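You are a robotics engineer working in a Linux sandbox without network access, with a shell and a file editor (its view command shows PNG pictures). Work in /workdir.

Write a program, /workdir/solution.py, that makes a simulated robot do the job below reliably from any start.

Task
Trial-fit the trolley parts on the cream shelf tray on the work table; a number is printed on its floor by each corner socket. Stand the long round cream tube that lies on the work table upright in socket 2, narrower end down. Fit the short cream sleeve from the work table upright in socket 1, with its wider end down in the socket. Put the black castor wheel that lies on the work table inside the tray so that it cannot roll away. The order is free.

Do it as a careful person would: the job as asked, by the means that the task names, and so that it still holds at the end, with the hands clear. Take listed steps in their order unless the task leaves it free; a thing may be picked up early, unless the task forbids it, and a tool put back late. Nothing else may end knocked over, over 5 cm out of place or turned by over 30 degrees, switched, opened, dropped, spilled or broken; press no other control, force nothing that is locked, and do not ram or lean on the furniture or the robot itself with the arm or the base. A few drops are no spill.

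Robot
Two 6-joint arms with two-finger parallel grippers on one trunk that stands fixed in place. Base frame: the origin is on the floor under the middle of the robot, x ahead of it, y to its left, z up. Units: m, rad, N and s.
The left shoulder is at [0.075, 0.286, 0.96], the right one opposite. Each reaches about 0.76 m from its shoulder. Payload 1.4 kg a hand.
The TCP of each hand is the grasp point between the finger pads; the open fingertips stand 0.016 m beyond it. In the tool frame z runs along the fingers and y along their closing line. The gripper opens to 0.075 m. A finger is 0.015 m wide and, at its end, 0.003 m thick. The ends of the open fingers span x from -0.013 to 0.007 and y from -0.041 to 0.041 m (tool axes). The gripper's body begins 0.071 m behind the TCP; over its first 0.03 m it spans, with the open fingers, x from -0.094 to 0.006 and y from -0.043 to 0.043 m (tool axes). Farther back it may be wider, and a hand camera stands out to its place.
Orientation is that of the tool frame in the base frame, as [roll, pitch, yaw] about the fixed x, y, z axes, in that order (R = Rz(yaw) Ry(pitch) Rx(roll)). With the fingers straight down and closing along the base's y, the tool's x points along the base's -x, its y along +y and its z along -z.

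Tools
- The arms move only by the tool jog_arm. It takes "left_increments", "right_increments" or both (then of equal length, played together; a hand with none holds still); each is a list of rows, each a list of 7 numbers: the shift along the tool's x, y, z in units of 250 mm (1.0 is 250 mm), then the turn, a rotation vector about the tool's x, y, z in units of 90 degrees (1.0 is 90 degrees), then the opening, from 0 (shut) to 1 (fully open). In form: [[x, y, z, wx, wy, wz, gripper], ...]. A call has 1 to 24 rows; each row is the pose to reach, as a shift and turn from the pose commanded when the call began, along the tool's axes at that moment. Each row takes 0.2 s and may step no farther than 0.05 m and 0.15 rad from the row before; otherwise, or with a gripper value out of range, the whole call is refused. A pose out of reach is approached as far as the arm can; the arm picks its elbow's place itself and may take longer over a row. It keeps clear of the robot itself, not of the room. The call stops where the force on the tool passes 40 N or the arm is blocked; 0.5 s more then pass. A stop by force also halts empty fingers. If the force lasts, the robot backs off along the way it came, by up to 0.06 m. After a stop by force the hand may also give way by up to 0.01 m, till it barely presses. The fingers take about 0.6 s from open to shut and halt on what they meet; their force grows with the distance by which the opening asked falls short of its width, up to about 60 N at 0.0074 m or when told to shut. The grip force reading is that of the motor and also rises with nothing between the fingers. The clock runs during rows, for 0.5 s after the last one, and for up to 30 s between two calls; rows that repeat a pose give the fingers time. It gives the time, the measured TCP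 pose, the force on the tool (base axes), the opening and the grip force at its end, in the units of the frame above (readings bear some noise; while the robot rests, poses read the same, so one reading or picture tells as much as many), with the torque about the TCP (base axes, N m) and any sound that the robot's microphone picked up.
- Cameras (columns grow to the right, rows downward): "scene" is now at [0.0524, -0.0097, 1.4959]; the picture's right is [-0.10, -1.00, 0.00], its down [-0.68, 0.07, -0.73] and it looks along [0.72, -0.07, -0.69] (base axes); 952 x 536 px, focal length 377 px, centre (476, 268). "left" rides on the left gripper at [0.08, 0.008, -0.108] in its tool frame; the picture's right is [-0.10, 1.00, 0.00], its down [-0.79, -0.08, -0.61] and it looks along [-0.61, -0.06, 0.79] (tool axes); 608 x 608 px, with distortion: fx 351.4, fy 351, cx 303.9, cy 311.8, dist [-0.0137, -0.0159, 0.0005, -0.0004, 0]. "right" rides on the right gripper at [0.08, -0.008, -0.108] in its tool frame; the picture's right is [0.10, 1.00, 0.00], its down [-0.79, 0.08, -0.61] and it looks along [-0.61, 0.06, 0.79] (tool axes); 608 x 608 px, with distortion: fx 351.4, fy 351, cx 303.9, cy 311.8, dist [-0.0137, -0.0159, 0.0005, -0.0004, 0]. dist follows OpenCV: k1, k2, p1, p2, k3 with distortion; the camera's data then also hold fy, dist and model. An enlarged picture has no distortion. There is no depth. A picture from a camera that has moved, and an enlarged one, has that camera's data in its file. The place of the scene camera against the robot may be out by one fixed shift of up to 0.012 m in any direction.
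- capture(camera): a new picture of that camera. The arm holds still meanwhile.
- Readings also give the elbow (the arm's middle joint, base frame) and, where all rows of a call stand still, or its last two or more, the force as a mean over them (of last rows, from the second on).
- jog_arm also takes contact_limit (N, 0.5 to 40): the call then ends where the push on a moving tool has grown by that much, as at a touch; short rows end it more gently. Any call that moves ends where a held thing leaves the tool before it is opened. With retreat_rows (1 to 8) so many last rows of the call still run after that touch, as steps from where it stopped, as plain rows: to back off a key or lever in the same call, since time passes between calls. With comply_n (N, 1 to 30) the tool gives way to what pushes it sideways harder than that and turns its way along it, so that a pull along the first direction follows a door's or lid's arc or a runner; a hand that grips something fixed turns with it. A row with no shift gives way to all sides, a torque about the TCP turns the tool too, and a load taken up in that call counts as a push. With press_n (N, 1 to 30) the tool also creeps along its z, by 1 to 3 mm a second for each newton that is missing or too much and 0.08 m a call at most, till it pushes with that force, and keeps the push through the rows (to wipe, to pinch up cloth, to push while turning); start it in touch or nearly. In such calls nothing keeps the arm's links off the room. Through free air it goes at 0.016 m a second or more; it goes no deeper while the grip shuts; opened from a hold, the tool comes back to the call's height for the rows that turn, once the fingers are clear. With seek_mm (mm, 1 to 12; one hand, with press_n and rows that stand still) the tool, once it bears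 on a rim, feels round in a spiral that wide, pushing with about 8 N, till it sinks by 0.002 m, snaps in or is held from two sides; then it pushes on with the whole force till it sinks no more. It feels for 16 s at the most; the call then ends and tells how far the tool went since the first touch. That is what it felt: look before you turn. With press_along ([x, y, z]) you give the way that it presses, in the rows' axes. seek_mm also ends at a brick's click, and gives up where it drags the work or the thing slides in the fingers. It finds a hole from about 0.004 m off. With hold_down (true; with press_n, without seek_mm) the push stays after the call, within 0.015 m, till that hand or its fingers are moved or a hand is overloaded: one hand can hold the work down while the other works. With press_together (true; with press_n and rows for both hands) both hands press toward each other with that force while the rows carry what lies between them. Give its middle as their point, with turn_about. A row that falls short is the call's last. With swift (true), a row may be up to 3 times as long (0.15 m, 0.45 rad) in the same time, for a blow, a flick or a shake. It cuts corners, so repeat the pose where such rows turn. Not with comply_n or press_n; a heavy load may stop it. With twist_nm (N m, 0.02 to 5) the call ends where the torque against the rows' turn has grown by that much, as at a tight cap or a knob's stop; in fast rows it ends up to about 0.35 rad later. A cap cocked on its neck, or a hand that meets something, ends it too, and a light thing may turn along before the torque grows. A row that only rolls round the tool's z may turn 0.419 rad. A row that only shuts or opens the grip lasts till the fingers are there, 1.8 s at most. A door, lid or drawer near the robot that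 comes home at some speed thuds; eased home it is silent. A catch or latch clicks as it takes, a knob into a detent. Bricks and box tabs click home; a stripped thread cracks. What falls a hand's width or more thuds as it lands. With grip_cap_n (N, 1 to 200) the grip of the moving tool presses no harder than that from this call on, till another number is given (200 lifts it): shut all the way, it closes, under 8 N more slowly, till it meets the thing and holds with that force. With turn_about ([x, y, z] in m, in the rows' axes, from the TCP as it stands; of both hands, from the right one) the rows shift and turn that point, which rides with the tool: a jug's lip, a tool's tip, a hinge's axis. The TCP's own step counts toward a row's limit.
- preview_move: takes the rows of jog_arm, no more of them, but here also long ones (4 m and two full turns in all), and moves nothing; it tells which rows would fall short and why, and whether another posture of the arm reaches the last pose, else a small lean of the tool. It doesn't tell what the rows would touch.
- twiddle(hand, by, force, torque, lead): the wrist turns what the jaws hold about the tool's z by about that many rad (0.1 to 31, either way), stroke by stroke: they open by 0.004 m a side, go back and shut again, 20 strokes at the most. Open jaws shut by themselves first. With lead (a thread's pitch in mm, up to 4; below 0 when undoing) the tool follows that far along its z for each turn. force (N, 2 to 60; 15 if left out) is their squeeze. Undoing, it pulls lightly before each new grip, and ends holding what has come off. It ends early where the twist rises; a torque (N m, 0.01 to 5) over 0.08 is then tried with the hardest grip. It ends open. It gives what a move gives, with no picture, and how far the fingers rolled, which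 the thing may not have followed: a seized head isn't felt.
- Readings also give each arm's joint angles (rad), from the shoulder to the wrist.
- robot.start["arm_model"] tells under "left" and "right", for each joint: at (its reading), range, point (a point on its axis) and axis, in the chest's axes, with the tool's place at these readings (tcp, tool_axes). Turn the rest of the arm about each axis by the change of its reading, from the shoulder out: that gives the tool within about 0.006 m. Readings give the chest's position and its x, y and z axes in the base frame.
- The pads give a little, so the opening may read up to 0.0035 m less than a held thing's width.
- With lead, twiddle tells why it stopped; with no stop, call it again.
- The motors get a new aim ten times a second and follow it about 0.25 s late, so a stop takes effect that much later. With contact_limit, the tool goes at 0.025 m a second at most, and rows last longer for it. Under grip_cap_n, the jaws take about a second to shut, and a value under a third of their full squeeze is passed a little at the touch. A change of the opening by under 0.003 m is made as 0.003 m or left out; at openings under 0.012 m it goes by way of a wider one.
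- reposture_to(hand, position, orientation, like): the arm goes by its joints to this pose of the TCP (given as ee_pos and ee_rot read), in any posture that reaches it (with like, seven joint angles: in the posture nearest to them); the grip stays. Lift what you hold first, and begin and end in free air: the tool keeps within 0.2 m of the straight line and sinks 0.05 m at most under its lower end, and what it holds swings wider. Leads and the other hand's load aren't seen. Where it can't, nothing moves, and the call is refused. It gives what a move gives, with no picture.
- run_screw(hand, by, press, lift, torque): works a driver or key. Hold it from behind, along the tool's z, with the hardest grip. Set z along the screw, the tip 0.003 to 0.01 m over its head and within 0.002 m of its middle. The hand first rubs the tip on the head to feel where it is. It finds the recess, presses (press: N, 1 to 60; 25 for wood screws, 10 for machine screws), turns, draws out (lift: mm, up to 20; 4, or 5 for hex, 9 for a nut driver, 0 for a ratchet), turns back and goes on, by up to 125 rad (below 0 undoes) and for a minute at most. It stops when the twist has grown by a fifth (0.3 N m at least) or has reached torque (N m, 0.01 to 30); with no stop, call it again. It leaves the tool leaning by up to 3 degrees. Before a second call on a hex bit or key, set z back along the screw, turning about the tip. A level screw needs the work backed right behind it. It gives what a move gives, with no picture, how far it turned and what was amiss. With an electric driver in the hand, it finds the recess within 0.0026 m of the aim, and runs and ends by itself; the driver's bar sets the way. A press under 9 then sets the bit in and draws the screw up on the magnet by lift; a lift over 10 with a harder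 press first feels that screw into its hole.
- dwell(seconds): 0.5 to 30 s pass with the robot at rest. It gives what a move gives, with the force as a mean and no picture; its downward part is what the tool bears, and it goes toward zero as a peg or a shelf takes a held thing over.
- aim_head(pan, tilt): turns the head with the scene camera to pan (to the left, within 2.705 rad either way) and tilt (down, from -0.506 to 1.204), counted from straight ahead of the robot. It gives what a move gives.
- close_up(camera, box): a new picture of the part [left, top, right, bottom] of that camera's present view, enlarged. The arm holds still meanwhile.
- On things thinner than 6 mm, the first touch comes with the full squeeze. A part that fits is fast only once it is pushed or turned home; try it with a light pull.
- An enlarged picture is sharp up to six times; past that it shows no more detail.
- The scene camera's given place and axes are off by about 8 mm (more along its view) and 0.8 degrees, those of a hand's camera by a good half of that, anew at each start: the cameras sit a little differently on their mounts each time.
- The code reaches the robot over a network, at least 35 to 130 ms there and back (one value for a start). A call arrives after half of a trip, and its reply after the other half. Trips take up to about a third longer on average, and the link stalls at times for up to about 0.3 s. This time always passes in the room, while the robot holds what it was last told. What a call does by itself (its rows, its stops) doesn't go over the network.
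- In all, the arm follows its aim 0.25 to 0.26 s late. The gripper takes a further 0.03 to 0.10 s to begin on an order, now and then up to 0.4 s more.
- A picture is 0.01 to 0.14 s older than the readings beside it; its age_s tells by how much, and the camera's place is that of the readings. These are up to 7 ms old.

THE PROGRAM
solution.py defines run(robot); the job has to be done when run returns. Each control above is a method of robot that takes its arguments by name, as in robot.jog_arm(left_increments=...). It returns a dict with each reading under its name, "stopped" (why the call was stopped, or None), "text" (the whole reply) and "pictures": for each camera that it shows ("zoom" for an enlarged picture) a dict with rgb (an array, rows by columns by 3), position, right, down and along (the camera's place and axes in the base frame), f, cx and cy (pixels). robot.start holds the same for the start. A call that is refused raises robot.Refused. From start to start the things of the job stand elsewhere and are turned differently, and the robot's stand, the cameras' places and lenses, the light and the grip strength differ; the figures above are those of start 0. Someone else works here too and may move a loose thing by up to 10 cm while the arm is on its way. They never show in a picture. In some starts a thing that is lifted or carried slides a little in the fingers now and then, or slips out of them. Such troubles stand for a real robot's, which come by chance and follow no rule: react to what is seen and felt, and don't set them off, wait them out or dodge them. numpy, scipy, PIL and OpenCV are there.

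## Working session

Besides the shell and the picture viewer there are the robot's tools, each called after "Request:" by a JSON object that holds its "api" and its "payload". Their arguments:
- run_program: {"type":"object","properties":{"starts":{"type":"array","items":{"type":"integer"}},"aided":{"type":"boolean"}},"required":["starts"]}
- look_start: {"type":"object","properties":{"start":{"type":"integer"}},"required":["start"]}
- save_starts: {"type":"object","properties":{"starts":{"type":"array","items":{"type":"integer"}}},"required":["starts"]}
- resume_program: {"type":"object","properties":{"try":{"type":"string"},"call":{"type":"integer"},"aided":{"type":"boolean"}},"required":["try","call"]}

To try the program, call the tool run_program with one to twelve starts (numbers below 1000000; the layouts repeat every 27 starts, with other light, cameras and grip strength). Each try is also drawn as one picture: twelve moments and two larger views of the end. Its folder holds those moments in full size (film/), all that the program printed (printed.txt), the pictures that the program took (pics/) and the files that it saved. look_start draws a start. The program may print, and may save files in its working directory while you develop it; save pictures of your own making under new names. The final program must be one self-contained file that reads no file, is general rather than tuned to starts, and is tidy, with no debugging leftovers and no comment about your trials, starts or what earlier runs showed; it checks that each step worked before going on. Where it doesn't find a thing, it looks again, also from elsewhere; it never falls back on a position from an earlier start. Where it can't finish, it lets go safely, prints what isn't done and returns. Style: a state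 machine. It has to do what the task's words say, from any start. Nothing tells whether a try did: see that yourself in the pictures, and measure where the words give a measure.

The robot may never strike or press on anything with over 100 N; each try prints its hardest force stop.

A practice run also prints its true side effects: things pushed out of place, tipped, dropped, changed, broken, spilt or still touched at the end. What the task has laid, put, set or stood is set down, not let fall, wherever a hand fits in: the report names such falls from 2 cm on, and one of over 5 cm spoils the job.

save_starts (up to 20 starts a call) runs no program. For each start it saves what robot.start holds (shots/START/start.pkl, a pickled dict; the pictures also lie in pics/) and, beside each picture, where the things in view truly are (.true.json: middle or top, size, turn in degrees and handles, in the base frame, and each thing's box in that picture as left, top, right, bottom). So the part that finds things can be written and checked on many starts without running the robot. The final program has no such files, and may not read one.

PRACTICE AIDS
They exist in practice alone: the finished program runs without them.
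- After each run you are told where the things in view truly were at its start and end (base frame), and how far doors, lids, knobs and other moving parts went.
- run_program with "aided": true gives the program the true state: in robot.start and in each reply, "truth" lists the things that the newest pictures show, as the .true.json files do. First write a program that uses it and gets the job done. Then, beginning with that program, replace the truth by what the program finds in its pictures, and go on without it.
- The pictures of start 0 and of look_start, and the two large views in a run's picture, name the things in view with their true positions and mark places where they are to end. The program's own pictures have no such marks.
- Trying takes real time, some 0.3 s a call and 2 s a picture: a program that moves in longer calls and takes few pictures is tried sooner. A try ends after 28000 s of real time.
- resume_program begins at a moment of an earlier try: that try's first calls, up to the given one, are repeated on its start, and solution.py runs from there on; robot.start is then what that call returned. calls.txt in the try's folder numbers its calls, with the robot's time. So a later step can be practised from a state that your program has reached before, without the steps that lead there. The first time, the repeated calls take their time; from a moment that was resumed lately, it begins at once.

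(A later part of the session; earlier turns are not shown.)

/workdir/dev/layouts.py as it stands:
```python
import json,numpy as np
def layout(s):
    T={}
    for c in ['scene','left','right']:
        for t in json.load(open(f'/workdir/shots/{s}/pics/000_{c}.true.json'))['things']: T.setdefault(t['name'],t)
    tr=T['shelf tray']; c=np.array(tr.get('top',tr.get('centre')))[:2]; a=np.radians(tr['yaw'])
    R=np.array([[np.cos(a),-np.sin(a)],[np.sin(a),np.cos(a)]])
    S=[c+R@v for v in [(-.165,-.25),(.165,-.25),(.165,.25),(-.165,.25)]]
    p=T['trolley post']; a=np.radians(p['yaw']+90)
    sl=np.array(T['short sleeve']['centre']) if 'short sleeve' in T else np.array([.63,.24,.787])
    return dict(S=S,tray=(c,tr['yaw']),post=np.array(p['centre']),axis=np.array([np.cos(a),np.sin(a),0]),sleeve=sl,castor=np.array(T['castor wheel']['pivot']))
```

```bash
cd /workdir && cat dev/src/40_kinematics.py dev/src/50_plan.py
```

```text
# ---------------------------------------------------------------- the arms' geometry

SHOULDER, UPPER_ARM, FOREARM, FOREARM_BEND, WRIST = 0.02, 0.264, 0.2523, 0.2402, 0.074
WRIST_TO_TCP = np.array([0.044, 0.0, 0.1663])
JOINT_LOW = np.array([-2.583, -1.536, 0.035, -1.536, 0.035, -2.059])
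JOINT_HIGH = np.array([3.019, 2.059, 3.054, 1.536, 3.107, 2.059])
JOINT_PACE = np.array([17.0, 17.0, 12.0, 8.0, 8.0, 8.0])  # rows for each radian
FULL_GAP = 0.075
# Balls (x, y, z, radius) in the tool frame that cover one finger, from its inner face, and the rest of the hand.
FINGER_BALLS = np.array([[3, 1, 12, 4], [-7, 1, 12, 4], [0, 3, -4, 5], [-15, 2, -4, 4], [-2, 6, -22, 7],
                         [-27, 3, -22, 5], [-5, 11, -42, 11], [-40, 6, -42, 7], [-8, 11, -64, 13],
                         [-58, 8, -64, 10]]) / 1000
HAND_BALLS = np.array([[-12, -27, -89, 18], [-12, 27, -89, 18], [-76, -27, -89, 18], [-76, 0, -89, 18],
                       [-76, 27, -89, 18], [-44, 0, -112, 41], [-44, 0, -166, 45], [45, 0, -128, 10],
                       [89, 0, -120, 24]]) / 1000


def hand_balls(gap):
    fingers = FINGER_BALLS + [0, gap / 2, 0, 0]
    return np.vstack([fingers, fingers * [1, -1, 1, 1], HAND_BALLS])


def placed(points, origins, rotations):
    """Points (n, 3) of a frame, for many places of that frame."""
    return points @ np.swapaxes(rotations, -1, -2) + origins[..., None, :]


def pointing(heading, tilt):
    """Tool axes with the fingers leaning from straight down toward `heading`, and a level closing line."""
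    return leaning(heading, np.pi - tilt)


class Linkage:
    """Forward and inverse kinematics of one arm, for many poses at once."""

    def __init__(self, name, side):
        self.name, self.side = name, side
        self.base = np.array([0.06, -0.3 * side, 0.96])
        heading = -1.8 * side
        self.rest = pose(self.base + turn_about(2, heading) @ [0.24, 0, 0.06], pointing(heading, 0.1))

    def forward(self, joints):
        """TCP, tool axes, and points along the forearm."""
        swing, shoulder, elbow, pitch, yaw, roll = np.moveaxis(joints, -1, 0)
        heading = self.side * swing
        hand = leaning(heading, shoulder + elbow + pitch)
        at_elbow = (self.base + SHOULDER * turn_about(2, heading)[..., 0]
                    + UPPER_ARM * leaning(heading, shoulder)[..., 2])
        forearm = FOREARM * leaning(heading, shoulder + elbow - FOREARM_BEND)[..., 2]
        axes = hand @ turn_about(0, self.side * (yaw - np.pi / 2)) @ turn_about(2, self.side * roll)
        tcp = at_elbow + forearm + WRIST * hand[..., 2] + axes @ WRIST_TO_TCP
        return tcp, axes, at_elbow[..., None, :] + np.linspace(0, 1, 5)[:, None] * forearm[..., None, :]

    def solve(self, tcp, axes):
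        """Joint angles, and the slack in metres that the reach and the joints' ranges leave."""
        x, y, z = np.moveaxis(tcp - axes @ WRIST_TO_TCP - self.base, -1, 0)
        heading = np.arctan2(y, x)
        c, s = np.cos(heading)[..., None], np.sin(heading)[..., None]
        outward, across = c * axes[..., 0, :] + s * axes[..., 1, :], c * axes[..., 1, :] - s * axes[..., 0, :]
        pitch = np.arctan2(outward[..., 2], axes[..., 2, 2]) % (2 * np.pi)
        yaw, roll = -np.arcsin(np.clip(across[..., 2], -1, 1)), np.arctan2(across[..., 0], across[..., 1])
        out, up = np.hypot(x, y) - SHOULDER - WRIST * np.sin(pitch), z - WRIST * np.cos(pitch)
        bend = np.arccos(np.clip((out ** 2 + up ** 2 - UPPER_ARM ** 2 - FOREARM ** 2) / (2 * UPPER_ARM * FOREARM), -1, 1))
        shoulder = np.arctan2(out, up) - np.arctan2(FOREARM * np.sin(bend), UPPER_ARM + FOREARM * np.cos(bend))
        elbow = bend + FOREARM_BEND
        joints = np.stack([self.side * heading, shoulder, elbow, pitch - shoulder - elbow,
                           np.pi / 2 + self.side * yaw, self.side * roll], -1)
        in_range = np.minimum(joints - JOINT_LOW, JOINT_HIGH - joints).min(-1)
        limits = [UPPER_ARM + FOREARM - np.hypot(out, up), 0.12 * in_range, 0.12 * (1.15 - np.abs(yaw))]
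        return joints, np.min(limits, 0)


LINKAGES = (Linkage("left", -1), Linkage("right", 1))


def room_around(points, obstacles):
    """Distance to the robot's own stand and to the obstacles."""
    x, y, z = np.moveaxis(points, -1, 0)
    plate = slab_distance(slab_distance(x - 0.155, np.abs(y) - 0.405), np.abs(z - 0.87) - 0.035)
    shoulders = slab_distance(np.hypot(x - 0.06, np.abs(y) - 0.3) - 0.06, np.abs(z - 0.95) - 0.07)
    column = slab_distance(np.hypot(x + 0.05, y) - 0.1, 0.85 - z)
    return np.min([plate, shoulders, column] + [body.distance(points) - body.shape.bulge for body in obstacles], 0)


def hand_room(tcp, axes, gap, obstacles):
    """Least clearance of the hand. The fingertips may come closer to the ground than to anything else."""
    balls = hand_balls(gap)
    points = placed(balls[:, :3], tcp, axes)
    leeway = np.where(balls[:, 2] > -0.01, 0.012, 0.0)
    ground = ground_under(obstacles[0], points)
    walls = room_around(np.maximum(points, (ground + 0.02)[..., None] * UP + [-9, -9, 0]), obstacles)
    return (np.minimum(points[..., 2] - ground + leeway, walls) - balls[:, 3]).min(-1)


def route(linkage, start, end, gap, obstacles, held=None):
    """Tool poses along a way through joint space that keeps the arm and its load clear, or None."""
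    def variants(here, other):
        yield linkage.solve(here.origin, here.rotation)[0]
        for rise, draw_in in ((0.06, 0), (0.12, 0), (0.08, 0.1), (0.2, 0.1)):
            origin = here.origin + rise * UP - draw_in * unit((here.origin - linkage.base) * FLAT)
            joints, slack = linkage.solve(origin, here.rotation)
            if slack > 0.005:
                yield joints
        yield np.append(linkage.solve(here.origin, here.rotation)[0][0], linkage.solve(other.origin, other.rotation)[0][1:])

    def room(joints):
        tcp, axes, forearm = linkage.forward(joints)
        least = np.minimum(hand_room(tcp, axes, gap, obstacles), room_around(forearm, obstacles).min(-1) - 0.045)
        if held:
            load = placed(held.world(held.shape.spine), tcp, axes)
            to_arm = norm(load[:, :, None] - forearm[:, None]).min(-1) - 0.03
            around = np.min([room_around(load, obstacles), load[..., 2] - TABLE, to_arm], 0)
            least = np.minimum(least, around.min(-1) - held.shape.radius - held.shape.bulge)
        return least

    starts, ends = list(variants(start, end)), list(variants(end, start))
    wanted = min(0.035, 0.9 * room(np.array([starts[0], ends[0]])).min() - 0.002)
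    ways = []
    for a, b in itertools.product(starts, ends):
        stops = [starts[0], a, b, ends[0]]
        legs = [np.linspace(p, q, int(np.ceil(np.abs(q - p) @ JOINT_PACE)) + 1)[1:] for p, q in zip(stops, stops[1:])]
        ways.append(np.vstack([*legs, ends[0]]))
    ways.sort(key=len)
    best, best_room = None, min(0.005, wanted - 0.005)
    for way in ways:
        least = room(way).min()
        if least > best_room:
            best, best_room = way, least
        if least >= wanted:
            break
    return None if best is None else [pose(*frame) for frame in zip(*linkage.forward(best)[:2])]


# ---------------------------------------------------------------- planning

SOCKET_NUMBER = {SLEEVE: 1, POST: 2}
APPROACH = 0.08  # the hand comes and goes along its fingers over this length
LIFT = 0.08


def grasp_table(*rows):
    """Rows of (height on the part's axis, tilt, cost, whether the part can be fitted in this grasp)."""
    return np.array([(height, np.radians(tilt), cost, fits) for heights, tilts, cost, fits in rows
                     for height in heights for tilt in tilts])


GRASPS = {
    POST: grasp_table(((0.055,), (66, 70), 0, True),
                      ((0.075,), (66, 78, 90, 105, 120, 132, -66, -78, -90, -105), 0.5, False),
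                      ((0.15,), (66, 78, 90, 105, 120, 132, -66, -78, -90, -105, -120), 0.2, False)),
    SLEEVE: grasp_table(((0.036,), (35, 45), 0, True), ((0.036,), (-5, 10, 22, 54), 0.2, True),
                        ((0.02,), (75, 90, 105, 120, 135, 170, -75, -90, -105, -120), 0.3, False)),
    CASTOR: grasp_table(((0.0,), range(-90, 91, 15), 0, True)),
}


def grasp_gap(shape):
    return min(2 * shape.radius + 0.028, FULL_GAP)


@dataclass
class Move:
    """One pick with a fit or a setting down. `hold` is the tool's pose in the frame of the part."""
    arm: int
    grasp: int
    part: Body
    target: Body
    hold_at_part: Body
    hold_at_target: Body
    fits: bool


class Places:
    """Many places of one part, with the cost of holding it there by each arm in each grasp."""

    def __init__(self, shape, origins, headings, lean, obstacles, need, extra=0.0, upward=LIFT):
        self.shape, self.origins = shape, np.reshape(origins, (-1, 3))
        self.frames = leaning(np.zeros(len(self.origins)) + headings, lean)
        if np.sin(lean) < 0.2:
            spins = circle(24)
        else:
            spins = np.add.outer([0, np.pi], [0, -0.3, 0.3, -0.6, 0.6] if shape is CASTOR else [0]).ravel()
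        heights, tilts, costs, _ = GRASPS[shape].T
        self.holds = pointing(spins, tilts[:, None])
        own = hand_balls(2 * shape.radius)[-len(HAND_BALLS):]
        clear = (shape.distance(placed(own[:, :3], heights[:, None] * UP, self.holds[:, 0])) - own[:, 3]).min(1) > 0.002
        axes = self.frames[:, None, None] @ self.holds
        tcp = self.origins[:, None, None] + heights[:, None, None] * self.frames[:, None, None, :, 2]
        tcp = np.broadcast_to(tcp, axes.shape[:-1])
        usable = np.nonzero((axes[..., 2, 2] < -0.3) & clear[:, None])
        cost = np.full((len(LINKAGES), *axes.shape[:3]), np.inf)
        for arm, linkage in enumerate(LINKAGES):
            cost[arm][usable] = strain(linkage, tcp[usable], axes[usable], grasp_gap(shape), obstacles, need, upward)
        self.spin = cost.argmin(3).transpose(1, 0, 2)
        self.cost = cost.min(3).transpose(1, 0, 2) + costs + np.reshape(extra, (-1, 1, 1))

    def body(self, index):
        return Body(self.shape, self.origins[index], self.frames[index])

    def hold(self, index, arm, grasp):
        return pose(GRASPS[self.shape][grasp, 0] * UP, self.holds[grasp, self.spin[index, arm, grasp]])


def strain(linkage, tcp, axes, gap, obstacles, need, upward):
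    """Cost of working at each tool pose; infinite where slack or room fall short of `need`."""
    cost = np.full(len(tcp), np.inf)
    joints, slack = linkage.solve(tcp, axes)
    index = np.flatnonzero(slack > need)
    tcp, axes, joints, slack = tcp[index], axes[index], joints[index], slack[index]
    back = tcp - APPROACH * axes[..., 2]
    nearby = np.minimum(linkage.solve(back, axes)[1], linkage.solve(tcp + upward * UP, axes)[1])
    slack = np.minimum(slack, nearby + 0.008)
    room = np.min([hand_room(point, axes, gap, obstacles) for point in (tcp, (2 * tcp + back) / 3, back)], 0)
    awkward = 0.2 * (joints[:, 4] - np.pi / 2) ** 2 + 0.05 * joints[:, 5] ** 2 + 3 * axes[:, 2, 1] ** 2
    value = 0.015 / np.maximum(slack, 1e-3) + np.exp(-np.minimum(room, 0.05) / 0.008) + awkward
    cost[index] = np.where((slack > need) & (room > need - 0.014), value, np.inf)
    return cost


class Planner:
    """Finds how to bring a part to its goal, setting it down on the way where one grasp or arm can't do it."""
    NEED, NEED_AHEAD, NEED_AT_WORST = 0.016, 0.024, 0.008

    def __init__(self, scene):
        self.scene = scene
        self.free = cv2.distanceTransform(scene.bare.astype(np.uint8), cv2.DIST_L2, 5) * CELL

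    def resting_places(self, shape, lean, in_tray_only=False):
        """Places all over the table and the tray's floor where the part has room to lie."""
        spots = np.array(list(itertools.product(np.arange(0.18, 0.75, 0.035), np.arange(-0.63, 0.64, 0.035))))
        headings = circle(24 if shape is POST else 12 if lean > 0.1 else 1)
        spots, headings = np.repeat(spots, len(headings), 0), np.tile(headings, len(spots))
        tray, origins = self.scene.tray, at_height(spots, rest_height(shape, lean))
        origins[:, 2] += ground_under(tray, origins)
        balls = placed(shape.spine, origins, leaning(headings, lean))
        outline = Tray().outline(tray.local(balls))
        others = self.scene.others(shape)
        around = [np.abs(outline - Tray.WALL) - 0.02, room_around(at_height(balls[..., :2], 0.87), []),
                  sample(self.free, (balls[..., :2] - GRID[0, 0]) / CELL) - 0.02]
        around += [body.distance(balls) - body.shape.bulge for body in others[1:]]
        room = np.min(around, 0).min(1) - shape.radius - shape.bulge
        keep = (room > 0.012) & ((outline[:, 0] < 0) | (not in_tray_only))
        extra = 2 * np.exp(-room / 0.015) + 1.5 * norm(origins - self.scene.parts[shape].origin)
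        if in_tray_only:
            extra += sum(np.exp(-norm(origins - self.scene.socket(n).origin) / 0.1) for n in SOCKET_NUMBER.values())
        if shape is SLEEVE and lean > 0:
            extra += 2
        return Places(shape, origins[keep], headings[keep], lean, others, self.NEED_AHEAD, extra[keep])

    def goals(self, shape, need, tray_shift=0.0):
        if shape is CASTOR:
            return self.resting_places(shape, self.scene.parts[shape].lean, True)
        seat = self.scene.socket(SOCKET_NUMBER[shape]).origin + tray_shift - (SOCKET_DEPTH - 0.01) * UP
        others = self.scene.others(shape)
        obstacles = [body.moved(tray_shift * self.rides(body)) for body in others]
        unfit = np.where(GRASPS[shape][:, 3] > 0, 0, np.inf)
        places = Places(shape, seat, 0, 0, obstacles, need, upward=0.05)
        places.cost += unfit
        return places

    def rides(self, body):
        return Tray().outline(self.scene.tray.local(body.origin)) < 0.01

    def stages(self, shape):
        leans = {POST: (np.pi / 2,), SLEEVE: (0, np.pi / 2), CASTOR: (self.scene.parts[shape].lean,)}[shape]
        return [self.resting_places(shape, lean) for lean in leans]

    def can_fit(self, shape, need, tray_shift=0.0):
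        return np.isfinite(self.goals(shape, need, tray_shift).cost).any()

    def next_move(self, shape):
        """The first move of the shortest sequence that brings the part to its goal, or None."""
        part, goals, stages = self.scene.parts[shape], self.goals(shape, self.NEED), None
        for need in (self.NEED, self.NEED_AT_WORST):
            here = Places(shape, part.origin, part.heading, part.lean, self.scene.others(shape), need)
            targets = [(goals, goals.cost)]
            for depth in range(3):
                onward = [cost.min(0, initial=np.inf) for _, cost in targets]
                totals = np.array(onward) + here.cost[0]
                if np.isfinite(totals).any():
                    group, arm, grasp = np.unravel_index(totals.argmin(), totals.shape)
                    places, cost = targets[group]
                    index = cost[:, arm, grasp].argmin()
                    return Move(arm, grasp, here.body(0), places.body(index), here.hold(0, arm, grasp),
                                places.hold(index, arm, grasp), depth == 0 and shape is not CASTOR)
                stages = stages or self.stages(shape)
                targets = [(places, places.cost + (places.cost + np.min(onward, 0)).min((1, 2), keepdims=True))
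                           for places in stages]
        return None

    def put_aside(self, move):
        """The same move, but ending at the best place where the part can be set down; None if there is none."""
        options = [(cost, index, places) for places in self.stages(move.part.shape)
                   for index, cost in enumerate(places.cost[:, move.arm, move.grasp]) if np.isfinite(cost)]
        if not options:
            return None
        _, index, places = min(options, key=lambda option: option[0])
        return replace(move, target=places.body(index), fits=False,
                       hold_at_target=places.hold(index, move.arm, move.grasp))

    def tray_shifts(self, shapes, pulled):
        """Shifts of the tray after which these parts can be fitted, those that leave it nearest its place first."""
        tray = self.scene.tray
        ways = [way for way in np.vstack([tray.rotation.T[:2], -tray.rotation.T[:2]]) if way @ tray.origin < 0]
        loose = [body for body in self.scene.parts.values() if not self.rides(body)]
        corners = tray.world(Tray.CORNERS)
        for offset in [np.zeros(3)] + [length * way for length in np.arange(0.01, 0.125, 0.01) for way in ways]:
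            shift = offset - pulled
            clear = all(tray.moved(shift).distance(body.world(body.shape.spine)).min() > body.shape.radius + 0.004
                        and not self.rides(body.moved(-shift)) for body in loose)
            on_table = (sample(self.free, ((corners + shift)[None, :, :2] - GRID[0, 0]) / CELL) > 0).sum() >= 3
            if clear and on_table and all(self.can_fit(shape, self.NEED + 0.006, shift) for shape in shapes):
                yield shift

    def tray_grip(self, shift):
        """The arm and tool pose for sliding the tray by one of its walls, or None."""
        tray, options = self.scene.tray, []
        for normal, along, tilt, lean in itertools.product((0, 1), (0, -0.05, 0.05), (0, -0.3, 0.3), (0, 0.25)):
            for side, flip in itertools.product((-1, 1), (0, np.pi)):
                place = side * (Tray.CORNERS[2, normal] + Tray.WALL) * np.eye(3)[normal] + along * np.eye(3)[1 - normal]
                tcp = tray.world(place - 0.007 * UP)
                axes = tray.rotation @ pointing((1 - normal) * np.pi / 2 + flip, tilt)
                axes = turn_by(lean * unit(np.cross(tcp - LINKAGES[0].base * [1, 0, 1], UP))) @ axes
                off_line = norm(np.cross(tcp - tray.origin, unit(shift)))
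                for arm, linkage in enumerate(LINKAGES):
                    costs = strain(linkage, np.array([tcp, tcp + shift]), np.array([axes, axes]), 0.05,
                                   [tray.moved(-UP), *self.scene.parts.values()], self.NEED, 0.0)
                    options.append((costs.sum() + 25 * off_line + abs(tilt), arm, pose(tcp, axes)))
        cost, arm, tool = min(options, key=lambda option: option[0])
        return (arm, tool) if np.isfinite(cost) else None
```

```bash
cd /workdir && cat dev/src/60_arm.py dev/src/70_job.py
```

```text
# ---------------------------------------------------------------- moving and looking with one arm

class Trouble(Exception):
    """A step didn't go as planned."""


class Arm:
    """One arm. Its hand is turned from its readings by `skew`, which is learnt from things of known direction."""

    def __init__(self, robot, linkage):
        self.robot, self.linkage, self.name = robot, linkage, linkage.name
        self.readings = robot.start
        self.skew = np.eye(3)
        self.opening = self.width
        self.held = None
        self.picture = robot.start["pictures"][self.name]
        self.camera = View(self.picture).camera.inside(self.reading)
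        self.calibrated = False
        self.calibrate(self.picture)

    @property
    def width(self):
        return self.readings[f"{self.name}_width"]

    @property
    def reading(self):
        turn = Rotation.from_euler("xyz", self.readings[f"{self.name}_ee_rot"])
        return pose(self.readings[f"{self.name}_ee_pos"], turn.as_matrix())

    @property
    def tool(self):
        return pose(np.zeros(3), self.skew).carried_by(self.reading)

    def as_read(self, tool):
        return pose(tool.origin, tool.rotation @ self.skew.T)

    def calibrate(self, picture):
        """Find the camera's true place on the hand from the outline of the open fingers."""
        view = View(picture)
        view.shift_frame(view.camera, self.camera)
        guesses = [Body(Fingers(self.width), d * view.axes[2], np.eye(3)) for d in (0, -0.007, 0.007, -0.014, 0.014)]
        fingers = best_of([locate([view], guesses, 0.018, 0.006, 0.001, tries=3, grain=0.001)], 0.7)
        if fingers:
            self.camera, self.calibrated = self.camera.inside(fingers), True
        log("calib", self.name, fingers and (mm(fingers.origin), round(fingers.quality, 2)))  #DBG

    def follow(self, poses):
        """Pass through poses, given as the readings would show them."""
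        start = self.reading
        grip = float(np.clip(self.opening / FULL_GAP, 0, 1))
        for first in range(0, len(poses), 24):
            steps = [place.inside(start) for place in poses[first:first + 24]]
            rows = [[*(step.origin / 0.25).tolist(), *(turn_vector(step.rotation) * 2 / np.pi).tolist(), grip]
                    for step in steps]
            self.readings = self.robot.jog_arm(**{f"{self.name}_increments": rows})
            if self.held and self.width < self.held.shape.radius:
                shape, self.held = self.held.shape, None
                raise Trouble(f"the {shape.name} left the fingers")
            if self.readings["stopped"]:
                raise Trouble(f"the {self.name} arm was stopped: {self.readings['stopped']}")
            start = poses[first + len(steps) - 1]

    def glide(self, tool, pace=0.012):
        """Go straight to a pose and come to rest."""
        start = self.reading
        step = self.as_read(tool).inside(start)
        turn = turn_vector(step.rotation)
        count = int(max(norm(step.origin) / pace, norm(turn) / 0.06)) + 1
        shares = [*(np.arange(1, count + 1) / count), 1.0]
        self.follow([pose(share * step.origin, turn_by(share * turn)).carried_by(start) for share in shares])

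    def settle(self, tool, within=0.003):
        """Glide to a pose, again if the soft joints leave the hand short of it."""
        for _ in range(3):
            self.glide(tool)
            if norm(self.tool.origin - tool.origin) < within:
                break

    def shift(self, by, pace=0.012):
        self.glide(self.tool.moved(by), pace)

    def travel(self, tool, obstacles):
        held = self.held and self.held.carried_by(pose(np.zeros(3), self.skew))
        way = route(self.linkage, self.reading, self.as_read(tool), max(self.width, self.opening), obstacles, held)
        if way is None:
            raise Trouble(f"the {self.name} arm has no clear way")
        self.follow(way)

    def set_opening(self, opening):
        self.opening = opening
        self.follow([self.reading])

    def look(self):
        picture = self.robot.capture(camera=self.name)["pictures"][self.name]
        if not self.calibrated and self.opening > 0:
            self.calibrate(picture)
        log("   creep", mm(View(picture).camera.inside(self.reading).origin - [0.08, -0.008 * self.linkage.side, -0.108]), lvl=2)  #DBG
        return HandView(picture, self.camera, self.width)

    def sight(self, view, body, reach, blockers=()):
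        """Find a thing whose direction is known near where it is expected, and learn the skew from it."""
        tool = self.tool
        expected = body.inside(tool)
        blockers = [self.held] * bool(self.held) + [other.inside(tool) for other in blockers]
        wide = reach > 0.02
        across = np.linalg.svd(expected.axis[None])[2][1:]
        turns = [turn_by(np.array(pair) @ across) for pair in itertools.product((0, -0.08, 0.08)[:1 + 2 * wide], repeat=2)]
        about = expected.world(np.clip(expected.local(np.zeros(3))[2], 0, getattr(body.shape, "length", 0)) * UP)
        guesses = [expected.moved(depth * reach * unit(about - view.eye), turn, about)
                   for turn in turns for depth in (0, -0.25, 0.25, -0.5, 0.5)]
        found = locate([view], guesses, reach, 0.01, 0.06, blockers, tries=6 if wide else 3)
        snap(view, [found], blockers)  #DBG
        log("  sight", type(body.shape).__name__, found and (round(found.quality, 2), mm(found.origin - expected.origin), deg(np.cross(expected.axis, found.axis))))  #DBG
        if not found or found.quality < SEEN - 0.1 or angle_between(found.axis, expected.axis) > 0.2:
            return None
        self.skew = self.skew @ turn_onto(found.axis, expected.axis)
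        return Body(body.shape, self.tool.world(found.origin), body.rotation, found.support)

    def check_held(self, view, blockers=()):
        """Measure how the part sits in the fingers. False if it can't be made out."""
        blockers = [other.inside(self.tool) for other in blockers]
        for turns, reach in (((0,), 0.006), (np.arange(-6, 7) * 0.07, 0.03)):
            guesses = [self.held.moved(0, turn_about(1, turn), np.zeros(3)) for turn in turns]
            found = locate([view], guesses, reach, (0.005, 0.002, 0.005), (0.02, 0.06, 0.02), blockers)
            snap(view, [found], blockers)  #DBG
            log("  held", found and (round(found.quality, 2), mm(found.origin), deg(np.cross(self.held.axis, found.axis))), self.width)  #DBG
            if found and found.quality > SEEN:
                self.held = found
                return True
        return False

    def pose_for(self, target, hold):
        """The tool pose near `hold` on the target that puts the held part on the target."""
        axes = hold.carried_by(target).rotation
        axes = turn_onto(axes @ self.held.axis, target.axis) @ axes
        return pose(target.origin - axes @ self.held.origin, axes)


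# ---------------------------------------------------------------- the job

ORDER = (CASTOR, SLEEVE, POST)
HEAD_POSES = ((0.0, 0.92), (0.45, 1.05), (-0.45, 1.05), (0.0, 1.15))
TRAY_TOLERANCE = 0.03
MAX_ROUNDS = 30


class State(Enum):
    SURVEY = auto()
    CHOOSE = auto()
    SLIDE_TRAY = auto()
    PICK = auto()
    FIT = auto()
    SET_DOWN = auto()
    RELEASE = auto()
    RECOVER = auto()
    FINISH = auto()
    END = auto()


class Job:
    """The state machine. Each state is a method that returns the next state."""

    def __init__(self, robot):
        self.arms = [Arm(robot, linkage) for linkage in LINKAGES]
        self.surveyor = Surveyor(robot)
        self.arm = self.scene = self.move = self.tray_shift = self.tray_before = None
        self.expected = {}
        self.pulled = np.zeros(3)
        self.rounds = 0

    def run(self):
        state = State.SURVEY
        while state is not State.END:
            log("==", state.name)  #DBG
            try:
                state = getattr(self, state.name.lower())()
            except Trouble as trouble:
                print(f"{state.name.lower()}: {trouble}")
                self.rounds += 1
                state = State.RECOVER if self.rounds < MAX_ROUNDS + 3 else State.END

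    def obstacles(self, shape=None):
        if not self.scene:
            return [Body(Tray(), np.array([0.6, 0.0, RIM]), np.eye(3))]
        return [self.scene.tray] + [body for key, body in self.expected.items() if key is not shape]

    def is_done(self, shape):
        part = self.scene.parts.get(shape)
        if not part:
            return False
        if shape is CASTOR:
            return Tray().outline(self.scene.tray.local(part.origin)) < -0.02 and part.origin[2] < FLOOR + 0.042
        off = part.origin - self.scene.socket(SOCKET_NUMBER[shape]).origin
        return norm(off[:2]) < 0.008 and off[2] < 0.008 - SOCKET_DEPTH and part.lean < 0.07

    def survey(self):
        """Swing the arms aside and find everything, from further head poses if need be."""
        self.rounds += 1
        for arm in self.arms:
            if norm(arm.reading.origin - arm.linkage.rest.origin) > 0.05:
                self.arm = arm
                arm.travel(arm.linkage.rest, self.obstacles())
        found, scene = {}, None
        for pan, tilt in HEAD_POSES:
            scene = self.surveyor.survey(pan, tilt, self.expected) or scene
            found = {**scene.parts, **found} if scene else found
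            if len(found) == len(ORDER):
                break
        if not scene:
            return State.FINISH
        self.scene, self.expected = replace(scene, parts=found), dict(found)
        if self.tray_before:
            self.pulled += scene.tray.origin - self.tray_before.origin
            self.tray_before = None
        report(self)  #DBG
        return State.CHOOSE

    def choose(self):
        """Take the next part that can be moved, sliding the tray first where a socket is out of reach."""
        if self.rounds > MAX_ROUNDS:
            return State.FINISH
        planner = Planner(self.scene)
        waiting = [shape for shape in ORDER if shape in self.scene.parts and not self.is_done(shape)]
        for shape in waiting:
            if shape is not CASTOR:
                reachable = planner.can_fit(shape, planner.NEED)
                if not reachable or (shape is POST and norm(self.pulled) > TRAY_TOLERANCE):
                    self.tray_shift = next(planner.tray_shifts([shape], self.pulled), None)
                    if self.tray_shift is not None and (not reachable or norm(self.tray_shift) > 0.02):
                        return State.SLIDE_TRAY
            self.move = planner.next_move(shape)
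            if self.move:
                self.arm = self.arms[self.move.arm]
                log("move", shape.name, self.arm.name, GRASPS[shape][self.move.grasp].round(2), mm(self.move.target.origin), self.move.fits)  #DBG
                return State.PICK
        if norm(self.pulled) > TRAY_TOLERANCE:
            self.tray_shift = next(planner.tray_shifts([], self.pulled), None)
            if self.tray_shift is not None and norm(self.tray_shift) > 0.01:
                return State.SLIDE_TRAY
        return State.FINISH

    def slide_tray(self):
        """Pinch a wall of the tray and slide it over the table."""
        grip = Planner(self.scene).tray_grip(self.tray_shift)
        if not grip:
            return State.FINISH
        arm = self.arm = self.arms[grip[0]]
        pinch = grip[1]
        log("tray", arm.name, mm(self.tray_shift), mm(pinch.origin))  #DBG
        arm.opening = 0.055
        arm.travel(pinch.moved(0.06 * UP), self.obstacles())
        arm.settle(pinch.moved(0.03 * UP))
        arm.settle(pinch)
        self.tray_before = self.scene.tray
        arm.set_opening(0.0)
        log("  pinched", arm.width, mm(arm.tool.origin - pinch.origin))  #DBG
        if not 0.01 < arm.width < 0.026:
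            raise Trouble("the fingers missed the tray's wall")
        goal, way = arm.tool.moved(self.tray_shift), unit(self.tray_shift)
        for _ in range(6):
            left = (goal.origin - arm.tool.origin) @ way
            log("  left", mm(goal.origin - arm.tool.origin), arm.readings[arm.name + "_contact_force"])  #DBG
            if left < 0.003:
                break
            arm.glide(goal, 0.005)
        arm.set_opening(0.055)
        arm.shift(0.07 * UP)
        planner = Planner(self.scene)
        self.expected = {shape: body.moved(self.tray_shift * planner.rides(body)) for shape, body in self.expected.items()}
        self.scene = replace(self.scene, tray=self.scene.tray.moved(self.tray_shift))
        return State.SURVEY

    def pick(self):
        """Close in on the part under the hand's camera, grip it and lift it."""
        arm, part, hold = self.arm, self.move.part, self.move.hold_at_part
        shape, tray = part.shape, self.scene.tray

        def grasp_on(body, standoff):
            tool = hold.carried_by(body)
            lowest = tool.world(FINGER_BALLS[:2, :3])[:, 2].min() - 0.005 - (body.origin - self.move.part.origin)[2]
            rise = max(ground_under(tray, tool.origin) + 0.003 - lowest, 0)
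            return tool.moved(rise * UP - standoff * tool.axis)

        arm.opening = grasp_gap(shape)
        arm.travel(grasp_on(part, APPROACH), self.obstacles())
        standoff, reach = APPROACH, 0.04
        for _ in range(9):
            seen = arm.sight(arm.look(), part, reach, [tray.moved(part.origin - self.move.part.origin)])
            if not seen or norm(seen.origin - self.move.part.origin) > 0.05:
                raise Trouble(f"the {shape.name} isn't where it was seen")
            part, reach = seen, 0.015
            off = grasp_on(part, standoff).inside(arm.tool)
            log("  off", standoff, mm(off.origin), deg(turn_vector(off.rotation)))  #DBG
            if standoff == 0 and norm(off.origin) < 0.003 and norm(turn_vector(off.rotation)) < 0.04:
                break
            if norm(off.origin[:2]) < 0.004 + 0.2 * standoff:
                standoff = 0.035 if standoff > 0.035 else 0
            arm.settle(grasp_on(part, standoff))
        if standoff > 0 or norm(off.origin) > 0.008:
            raise Trouble(f"the hand doesn't get to the {shape.name}")
        before = part.inside(arm.tool)
        arm.set_opening(0.0)
        if abs(arm.width - 2 * shape.radius) > 0.4 * shape.radius + 0.002:
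            raise Trouble(f"the fingers missed the {shape.name}")
        arm.held = before.moved(-before.world(hold.origin)[1] * np.eye(3)[1])
        arm.shift(LIFT * UP)
        self.expected.pop(shape)
        arm.check_held(arm.look())
        return State.FIT if self.move.fits else State.SET_DOWN

    def fit(self):
        """Line the part up over its socket, seeing both in each picture, and lower it in."""
        arm, hold = self.arm, self.move.hold_at_target
        shape = arm.held.shape
        socket = planned = self.scene.socket(SOCKET_NUMBER[shape])

        def over(height, back=0.0):
            tool = arm.pose_for(Body(shape, socket.origin + height * UP, np.eye(3)), hold)
            return tool.moved(-back * unit(tool.axis * FLAT))

        def measure(reach):
            nonlocal socket
            view = arm.look()
            if not arm.check_held(view):
                raise Trouble(f"the {shape.name} can't be made out in the fingers")
            socket = arm.sight(view, socket, reach)
            if not socket or norm(socket.origin - planned.origin) > 0.05:
                raise Trouble("the socket isn't where it was seen")
            part = arm.held.carried_by(arm.tool)
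            log("  miss", mm(part.origin - socket.origin), deg(np.cross(UP, part.axis)), "skew", deg(turn_vector(arm.skew)), arm.readings[arm.name + "_contact_force"])  #DBG
            return part.origin - socket.origin, part.lean

        arm.travel(over(0.05, 0.04), self.obstacles(shape))
        arm.settle(over(0.04, 0.04), 0.006)
        measure(0.04)
        for attempt in range(4):
            for height, within in ((0.018, 0.004), (0.008, 0.002), (0.003, 0.0008)):
                for _ in range(5):
                    arm.glide(over(height), 0.006)
                    miss, lean = measure(0.012)
                    if norm(miss[:2]) < within and abs(miss[2] - height) < 0.004 and lean < 0.025:
                        break
            start = arm.tool.origin - miss
            arm.shift(-(miss[2] + 0.012) * UP, 0.003)
            log("  in", mm(arm.tool.origin - start), arm.readings[arm.name + "_contact_force"])  #DBG
            for _ in range(2):
                arm.shift(-0.008 * UP, 0.003)
                log("  in", mm(arm.tool.origin - start), arm.readings[arm.name + "_contact_force"])  #DBG
            arm.check_held(arm.look(), [socket])
            depth = -(arm.tool.origin - start)[2]
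            if depth > 0.015:
                self.move = replace(self.move, target=Body(shape, planned.origin - SOCKET_DEPTH * UP, np.eye(3)))
                return State.RELEASE
            arm.settle(over(0.015))
            measure(0.012)
        raise Trouble(f"the {shape.name} doesn't go into its socket")

    def set_down(self):
        """Lower the part until the ground has taken it."""
        arm = self.arm
        down = arm.pose_for(self.move.target, self.move.hold_at_target)
        arm.travel(down.moved(LIFT * UP), self.obstacles(arm.held.shape))
        arm.check_held(arm.look())
        down = arm.pose_for(self.move.target, self.move.hold_at_target)
        arm.settle(down.moved(0.02 * UP))
        for _ in range(7):
            height = arm.tool.origin[2]
            arm.shift(-0.008 * UP, 0.004)
            log("  down", mm(arm.tool.origin - down.origin), arm.readings[arm.name + "_contact_force"])  #DBG
            if height - arm.tool.origin[2] < 0.002 and height < down.origin[2] + 0.015:
                break
        return State.RELEASE

    def release(self):
        arm = self.arm
        shape, arm.held = arm.held.shape, None
        self.expected[shape] = self.move.target
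        arm.set_opening(grasp_gap(shape))
        arm.look()  #DBG
        arm.shift(-APPROACH * arm.tool.axis)
        return State.SURVEY

    def recover(self):
        """Set down what is still held; else open the hand and take it up out of the way."""
        arm = self.arm
        if arm.held:
            arm.shift(0.04 * UP)
            aside = Planner(self.scene).put_aside(self.move)
            self.move = aside or replace(self.move, target=self.move.part, hold_at_target=self.move.hold_at_part)
            return State.SET_DOWN
        arm.set_opening(max(arm.opening, 0.055))
        if arm.tool.origin[2] < RIM + 0.08:
            arm.shift(0.05 * (UP - arm.tool.axis))
        return State.SURVEY

    def finish(self):
        if not self.scene:
            print("Not done: the tray wasn't found.")
            return State.END
        undone = [shape.name for shape in ORDER if not self.is_done(shape)]
        print(f"Not done: {', '.join(undone)}." if undone else "All three parts are in place.")
        return State.END


def run(robot):
    Job(robot).run()
```

```bash
cd /workdir && cat dev/devtail.py dev/dbg.py dev/t4.py; ls runs
```

```text
import time as _time, os as _os, traceback as _tb
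_T={'truth':{}, 'n':0, 'calls':0,'t':0}
def mm(v): return (np.asarray(v)*1000).round(1).tolist()
def deg(v): return np.degrees(v).round(1).tolist()
def log(*a,lvl=1):
    with open('log.txt','a') as f: print(f"[{_T['calls']}]",*a,file=f)
def snap(view,bodies,blockers=()):
    im=cv2.resize(view.rgb[...,::-1].astype(np.uint8),None,fx=1.5,fy=1.5,interpolation=cv2.INTER_CUBIC)
    for b in bodies:
        if b:
            for p in visible_edges(view,b,blockers)[1]:
                cv2.circle(im,tuple(int(v) for v in np.round(((p+.5)*1.5-.5)*8)),6,(0,0,255),-1,cv2.LINE_AA,3)
    _os.makedirs('snap',exist_ok=True); _T['n']+=1
    cv2.imwrite(f"snap/{_T['calls']:03d}_{_T['n']%10}.jpg",im)
def report(job):
    sc=job.scene; T=_T['truth']
    log('tray',mm(sc.tray.origin),round(np.degrees(np.arctan2(sc.tray.rotation[1,0],sc.tray.rotation[0,0])),1),round(sc.tray.quality,2),sc.corners,'pulled',mm(job.pulled),'true',T.get('shelf tray',{}).get('top'))
    for sh,nm in ((CASTOR,'castor wheel'),(SLEEVE,'short sleeve'),(POST,'trolley post')):
        b=sc.parts.get(sh); t=T.get(nm,{})
        if not b: log('  ',nm,'NOT FOUND',t); continue
        c=b.world(sh.spine).mean(0); tc=t.get('pivot',t.get('centre'))
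        log('  ',nm,mm(c),'q',round(b.quality,2),'lean',deg(b.lean),'head',deg(b.heading),'err',tc and mm(c-tc),t.get('tilt'),'DONE' if job.is_done(sh) else '', mm(b.origin-sc.socket(SOCKET_NUMBER[sh]).origin) if sh is not CASTOR else '')
class _R:
    def __init__(s,r): s._r=r; s.start=r.start; s.Refused=r.Refused
    def __getattr__(s,n):
        f=getattr(s._r,n)
        def g(**k):
            r=f(**k); _T['calls']+=1
            for t in r.get('truth',[]) or []: _T['truth'][t['name']]=t
            if r.get('stopped'): log('TEXT',r['text'][:600])
            return r
        return g
_run=run
def run(robot):
    try: _run(_R(robot))
    except Exception: print(_tb.format_exc()[-900:])
import json,glob,cv2,numpy as np,pickle,sys,time
exec(''.join(l for f in sorted(glob.glob('/workdir/dev/src/*.py')) for l in open(f) if '#DBG' not in l))
def loadpic(f):
    if not f.startswith('/'): f='/workdir/runs/'+f
    f=f.replace('.png','')
    d=json.load(open(f+'.json')); d['rgb']=cv2.imread(f+'.png')[...,::-1]; return d
def V(f): return View(loadpic(f))
def draw(view,bodies,blockers=(),scale=2,pad=15,size=None):
    allp=[visible_edges(view,b,blockers) for b in bodies if b is not None]
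    P=np.vstack([a[1] for a in allp]+[np.zeros((0,2))])
    if len(P)==0: P=np.array([[0,0],view.size])
    lo=np.maximum(P.min(0)-pad,0).astype(int); hi=np.minimum(P.max(0)+pad,view.size).astype(int)
    if size: scale=size/max(hi-lo)
    im=cv2.resize(view.rgb[lo[1]:hi[1],lo[0]:hi[0],::-1].astype(np.uint8),None,fx=scale,fy=scale,interpolation=cv2.INTER_CUBIC)
    for a in allp:
        for p,n,s in zip(a[1],a[2],a[3]):
            q=(p-lo+0.5)*scale-0.5
            cv2.circle(im,tuple(int(v) for v in np.round(q*8)),8,(0,0,255) if s==0 else (255,0,0),-1,cv2.LINE_AA,3)
    return im
def sheet(ims,out,cols=4,labels=None):
    h=max(i.shape[0] for i in ims); w=max(i.shape[1] for i in ims); rows=(len(ims)+cols-1)//cols
    M=np.zeros((rows*h,cols*w,3),np.uint8)
    for k,i in enumerate(ims):
        M[(k//cols)*h:(k//cols)*h+i.shape[0],(k%cols)*w:(k%cols)*w+i.shape[1]]=i
        if labels: cv2.putText(M,str(labels[k]),((k%cols)*w+3,(k//cols)*h+14),0,0.5,(0,255,255),1)
    cv2.imwrite(out,M)
def Rz(a): return turn_by([0,0,a])
def rnd(d): return {k:round(v,2) for k,v in d.items()}
np.set_printoptions(precision=4,suppress=True,linewidth=160)
from dbg import *
from layouts import layout
def scene_of(s):
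    L=layout(s); tray=Body(Tray(),np.append(L['tray'][0],RIM),Rz(np.radians(L['tray'][1])))
    h=np.arctan2(L['axis'][1],L['axis'][0]); sl=L['sleeve'] if s not in (0,23) else {0:[.63,.24],23:[.697,.377]}[s]
    parts={POST:Body(POST,L['post']-.17*L['axis'],leaning(h,np.pi/2)),SLEEVE:Body(SLEEVE,np.array([*sl[:2],TABLE]),np.eye(3)),CASTOR:Body(CASTOR,L['castor'],leaning(h+1.17,0.52))}
    # table edge: 0.15 in front of the castor
    n=np.array([np.cos(h+.593),np.sin(h+.593)])
    bare=((GRID-L['castor'][:2])@n>-0.15)&(GRID[...,0]>0.17)
    return Scene(tray,{1:0,2:1,3:2,4:3},parts,bare)
if __name__=='__main__':
  for s in map(int,sys.argv[1:]):
    sc=scene_of(s); pulled=np.zeros(3); out=[]; t0=time.time()
    for shape in (CASTOR,SLEEVE,POST):
        P=Planner(sc)
        if shape is not CASTOR and not P.can_fit(shape,P.NEED):
            sh=next(P.tray_shifts([shape],pulled),None)
            if sh is None: out.append('NOSHIFT'); continue
            g=P.tray_grip(sh); out.append(f'TRAY{sh[:2].round(2)}{"LR"[g[0]] if g else "NOGRIP"}'); pulled+=sh
            for k,b in sc.parts.items():
                if P.rides(b): sc.parts[k]=b.moved(sh)
            sc.tray=sc.tray.moved(sh)
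        for n in range(4):
            m=Planner(sc).next_move(shape)
            if m is None: out.append(shape.name[:2]+' NONE'); break
            G=GRASPS[shape][m.grasp]; a=m.hold_at_part.carried_by(m.part); b=m.hold_at_target.carried_by(m.target); L=LINKAGES[m.arm]
            ob=sc.others(shape); r1=route(L,L.rest,a.moved(-APPROACH*a.axis),.07,ob+[m.part]); r2=route(L,a.moved(LIFT*UP),b.moved(.05*UP if m.fits else LIFT*UP),.035,ob,m.part.inside(a)); r3=route(L,b.moved(-APPROACH*b.axis),L.rest,.06,ob+[m.target])
            out.append(f'{shape.name[:2]}:{"LR"[m.arm]}{G[0]*1000:.0f}/{np.degrees(G[1]):.0f}'+('' if m.fits else f'>{m.target.origin[:2].round(2)}{np.degrees(m.target.heading):.0f}{"T" if m.target.origin[2]-rest_height(shape,m.target.lean)>.765 else ""}')+'('+','.join(str(len(r)) if r else 'XXX' for r in (r1,r2,r3))+')')
            sc.parts[shape]=m.target
            if m.fits or (shape is CASTOR and P.rides(m.target)): break
    print(s,' '.join(out).replace('0.','.'),f'{time.time()-t0:.0f}s',flush=True)
003_start1
004_start2
005_start12
005_start29
006_start13
007_start30
007_start34
007_start36
007_start39
007_start40
007_start43
007_start44
007_start50
007_start51
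007_start53
008_start12
008_start22
009_start12
009_start22
```

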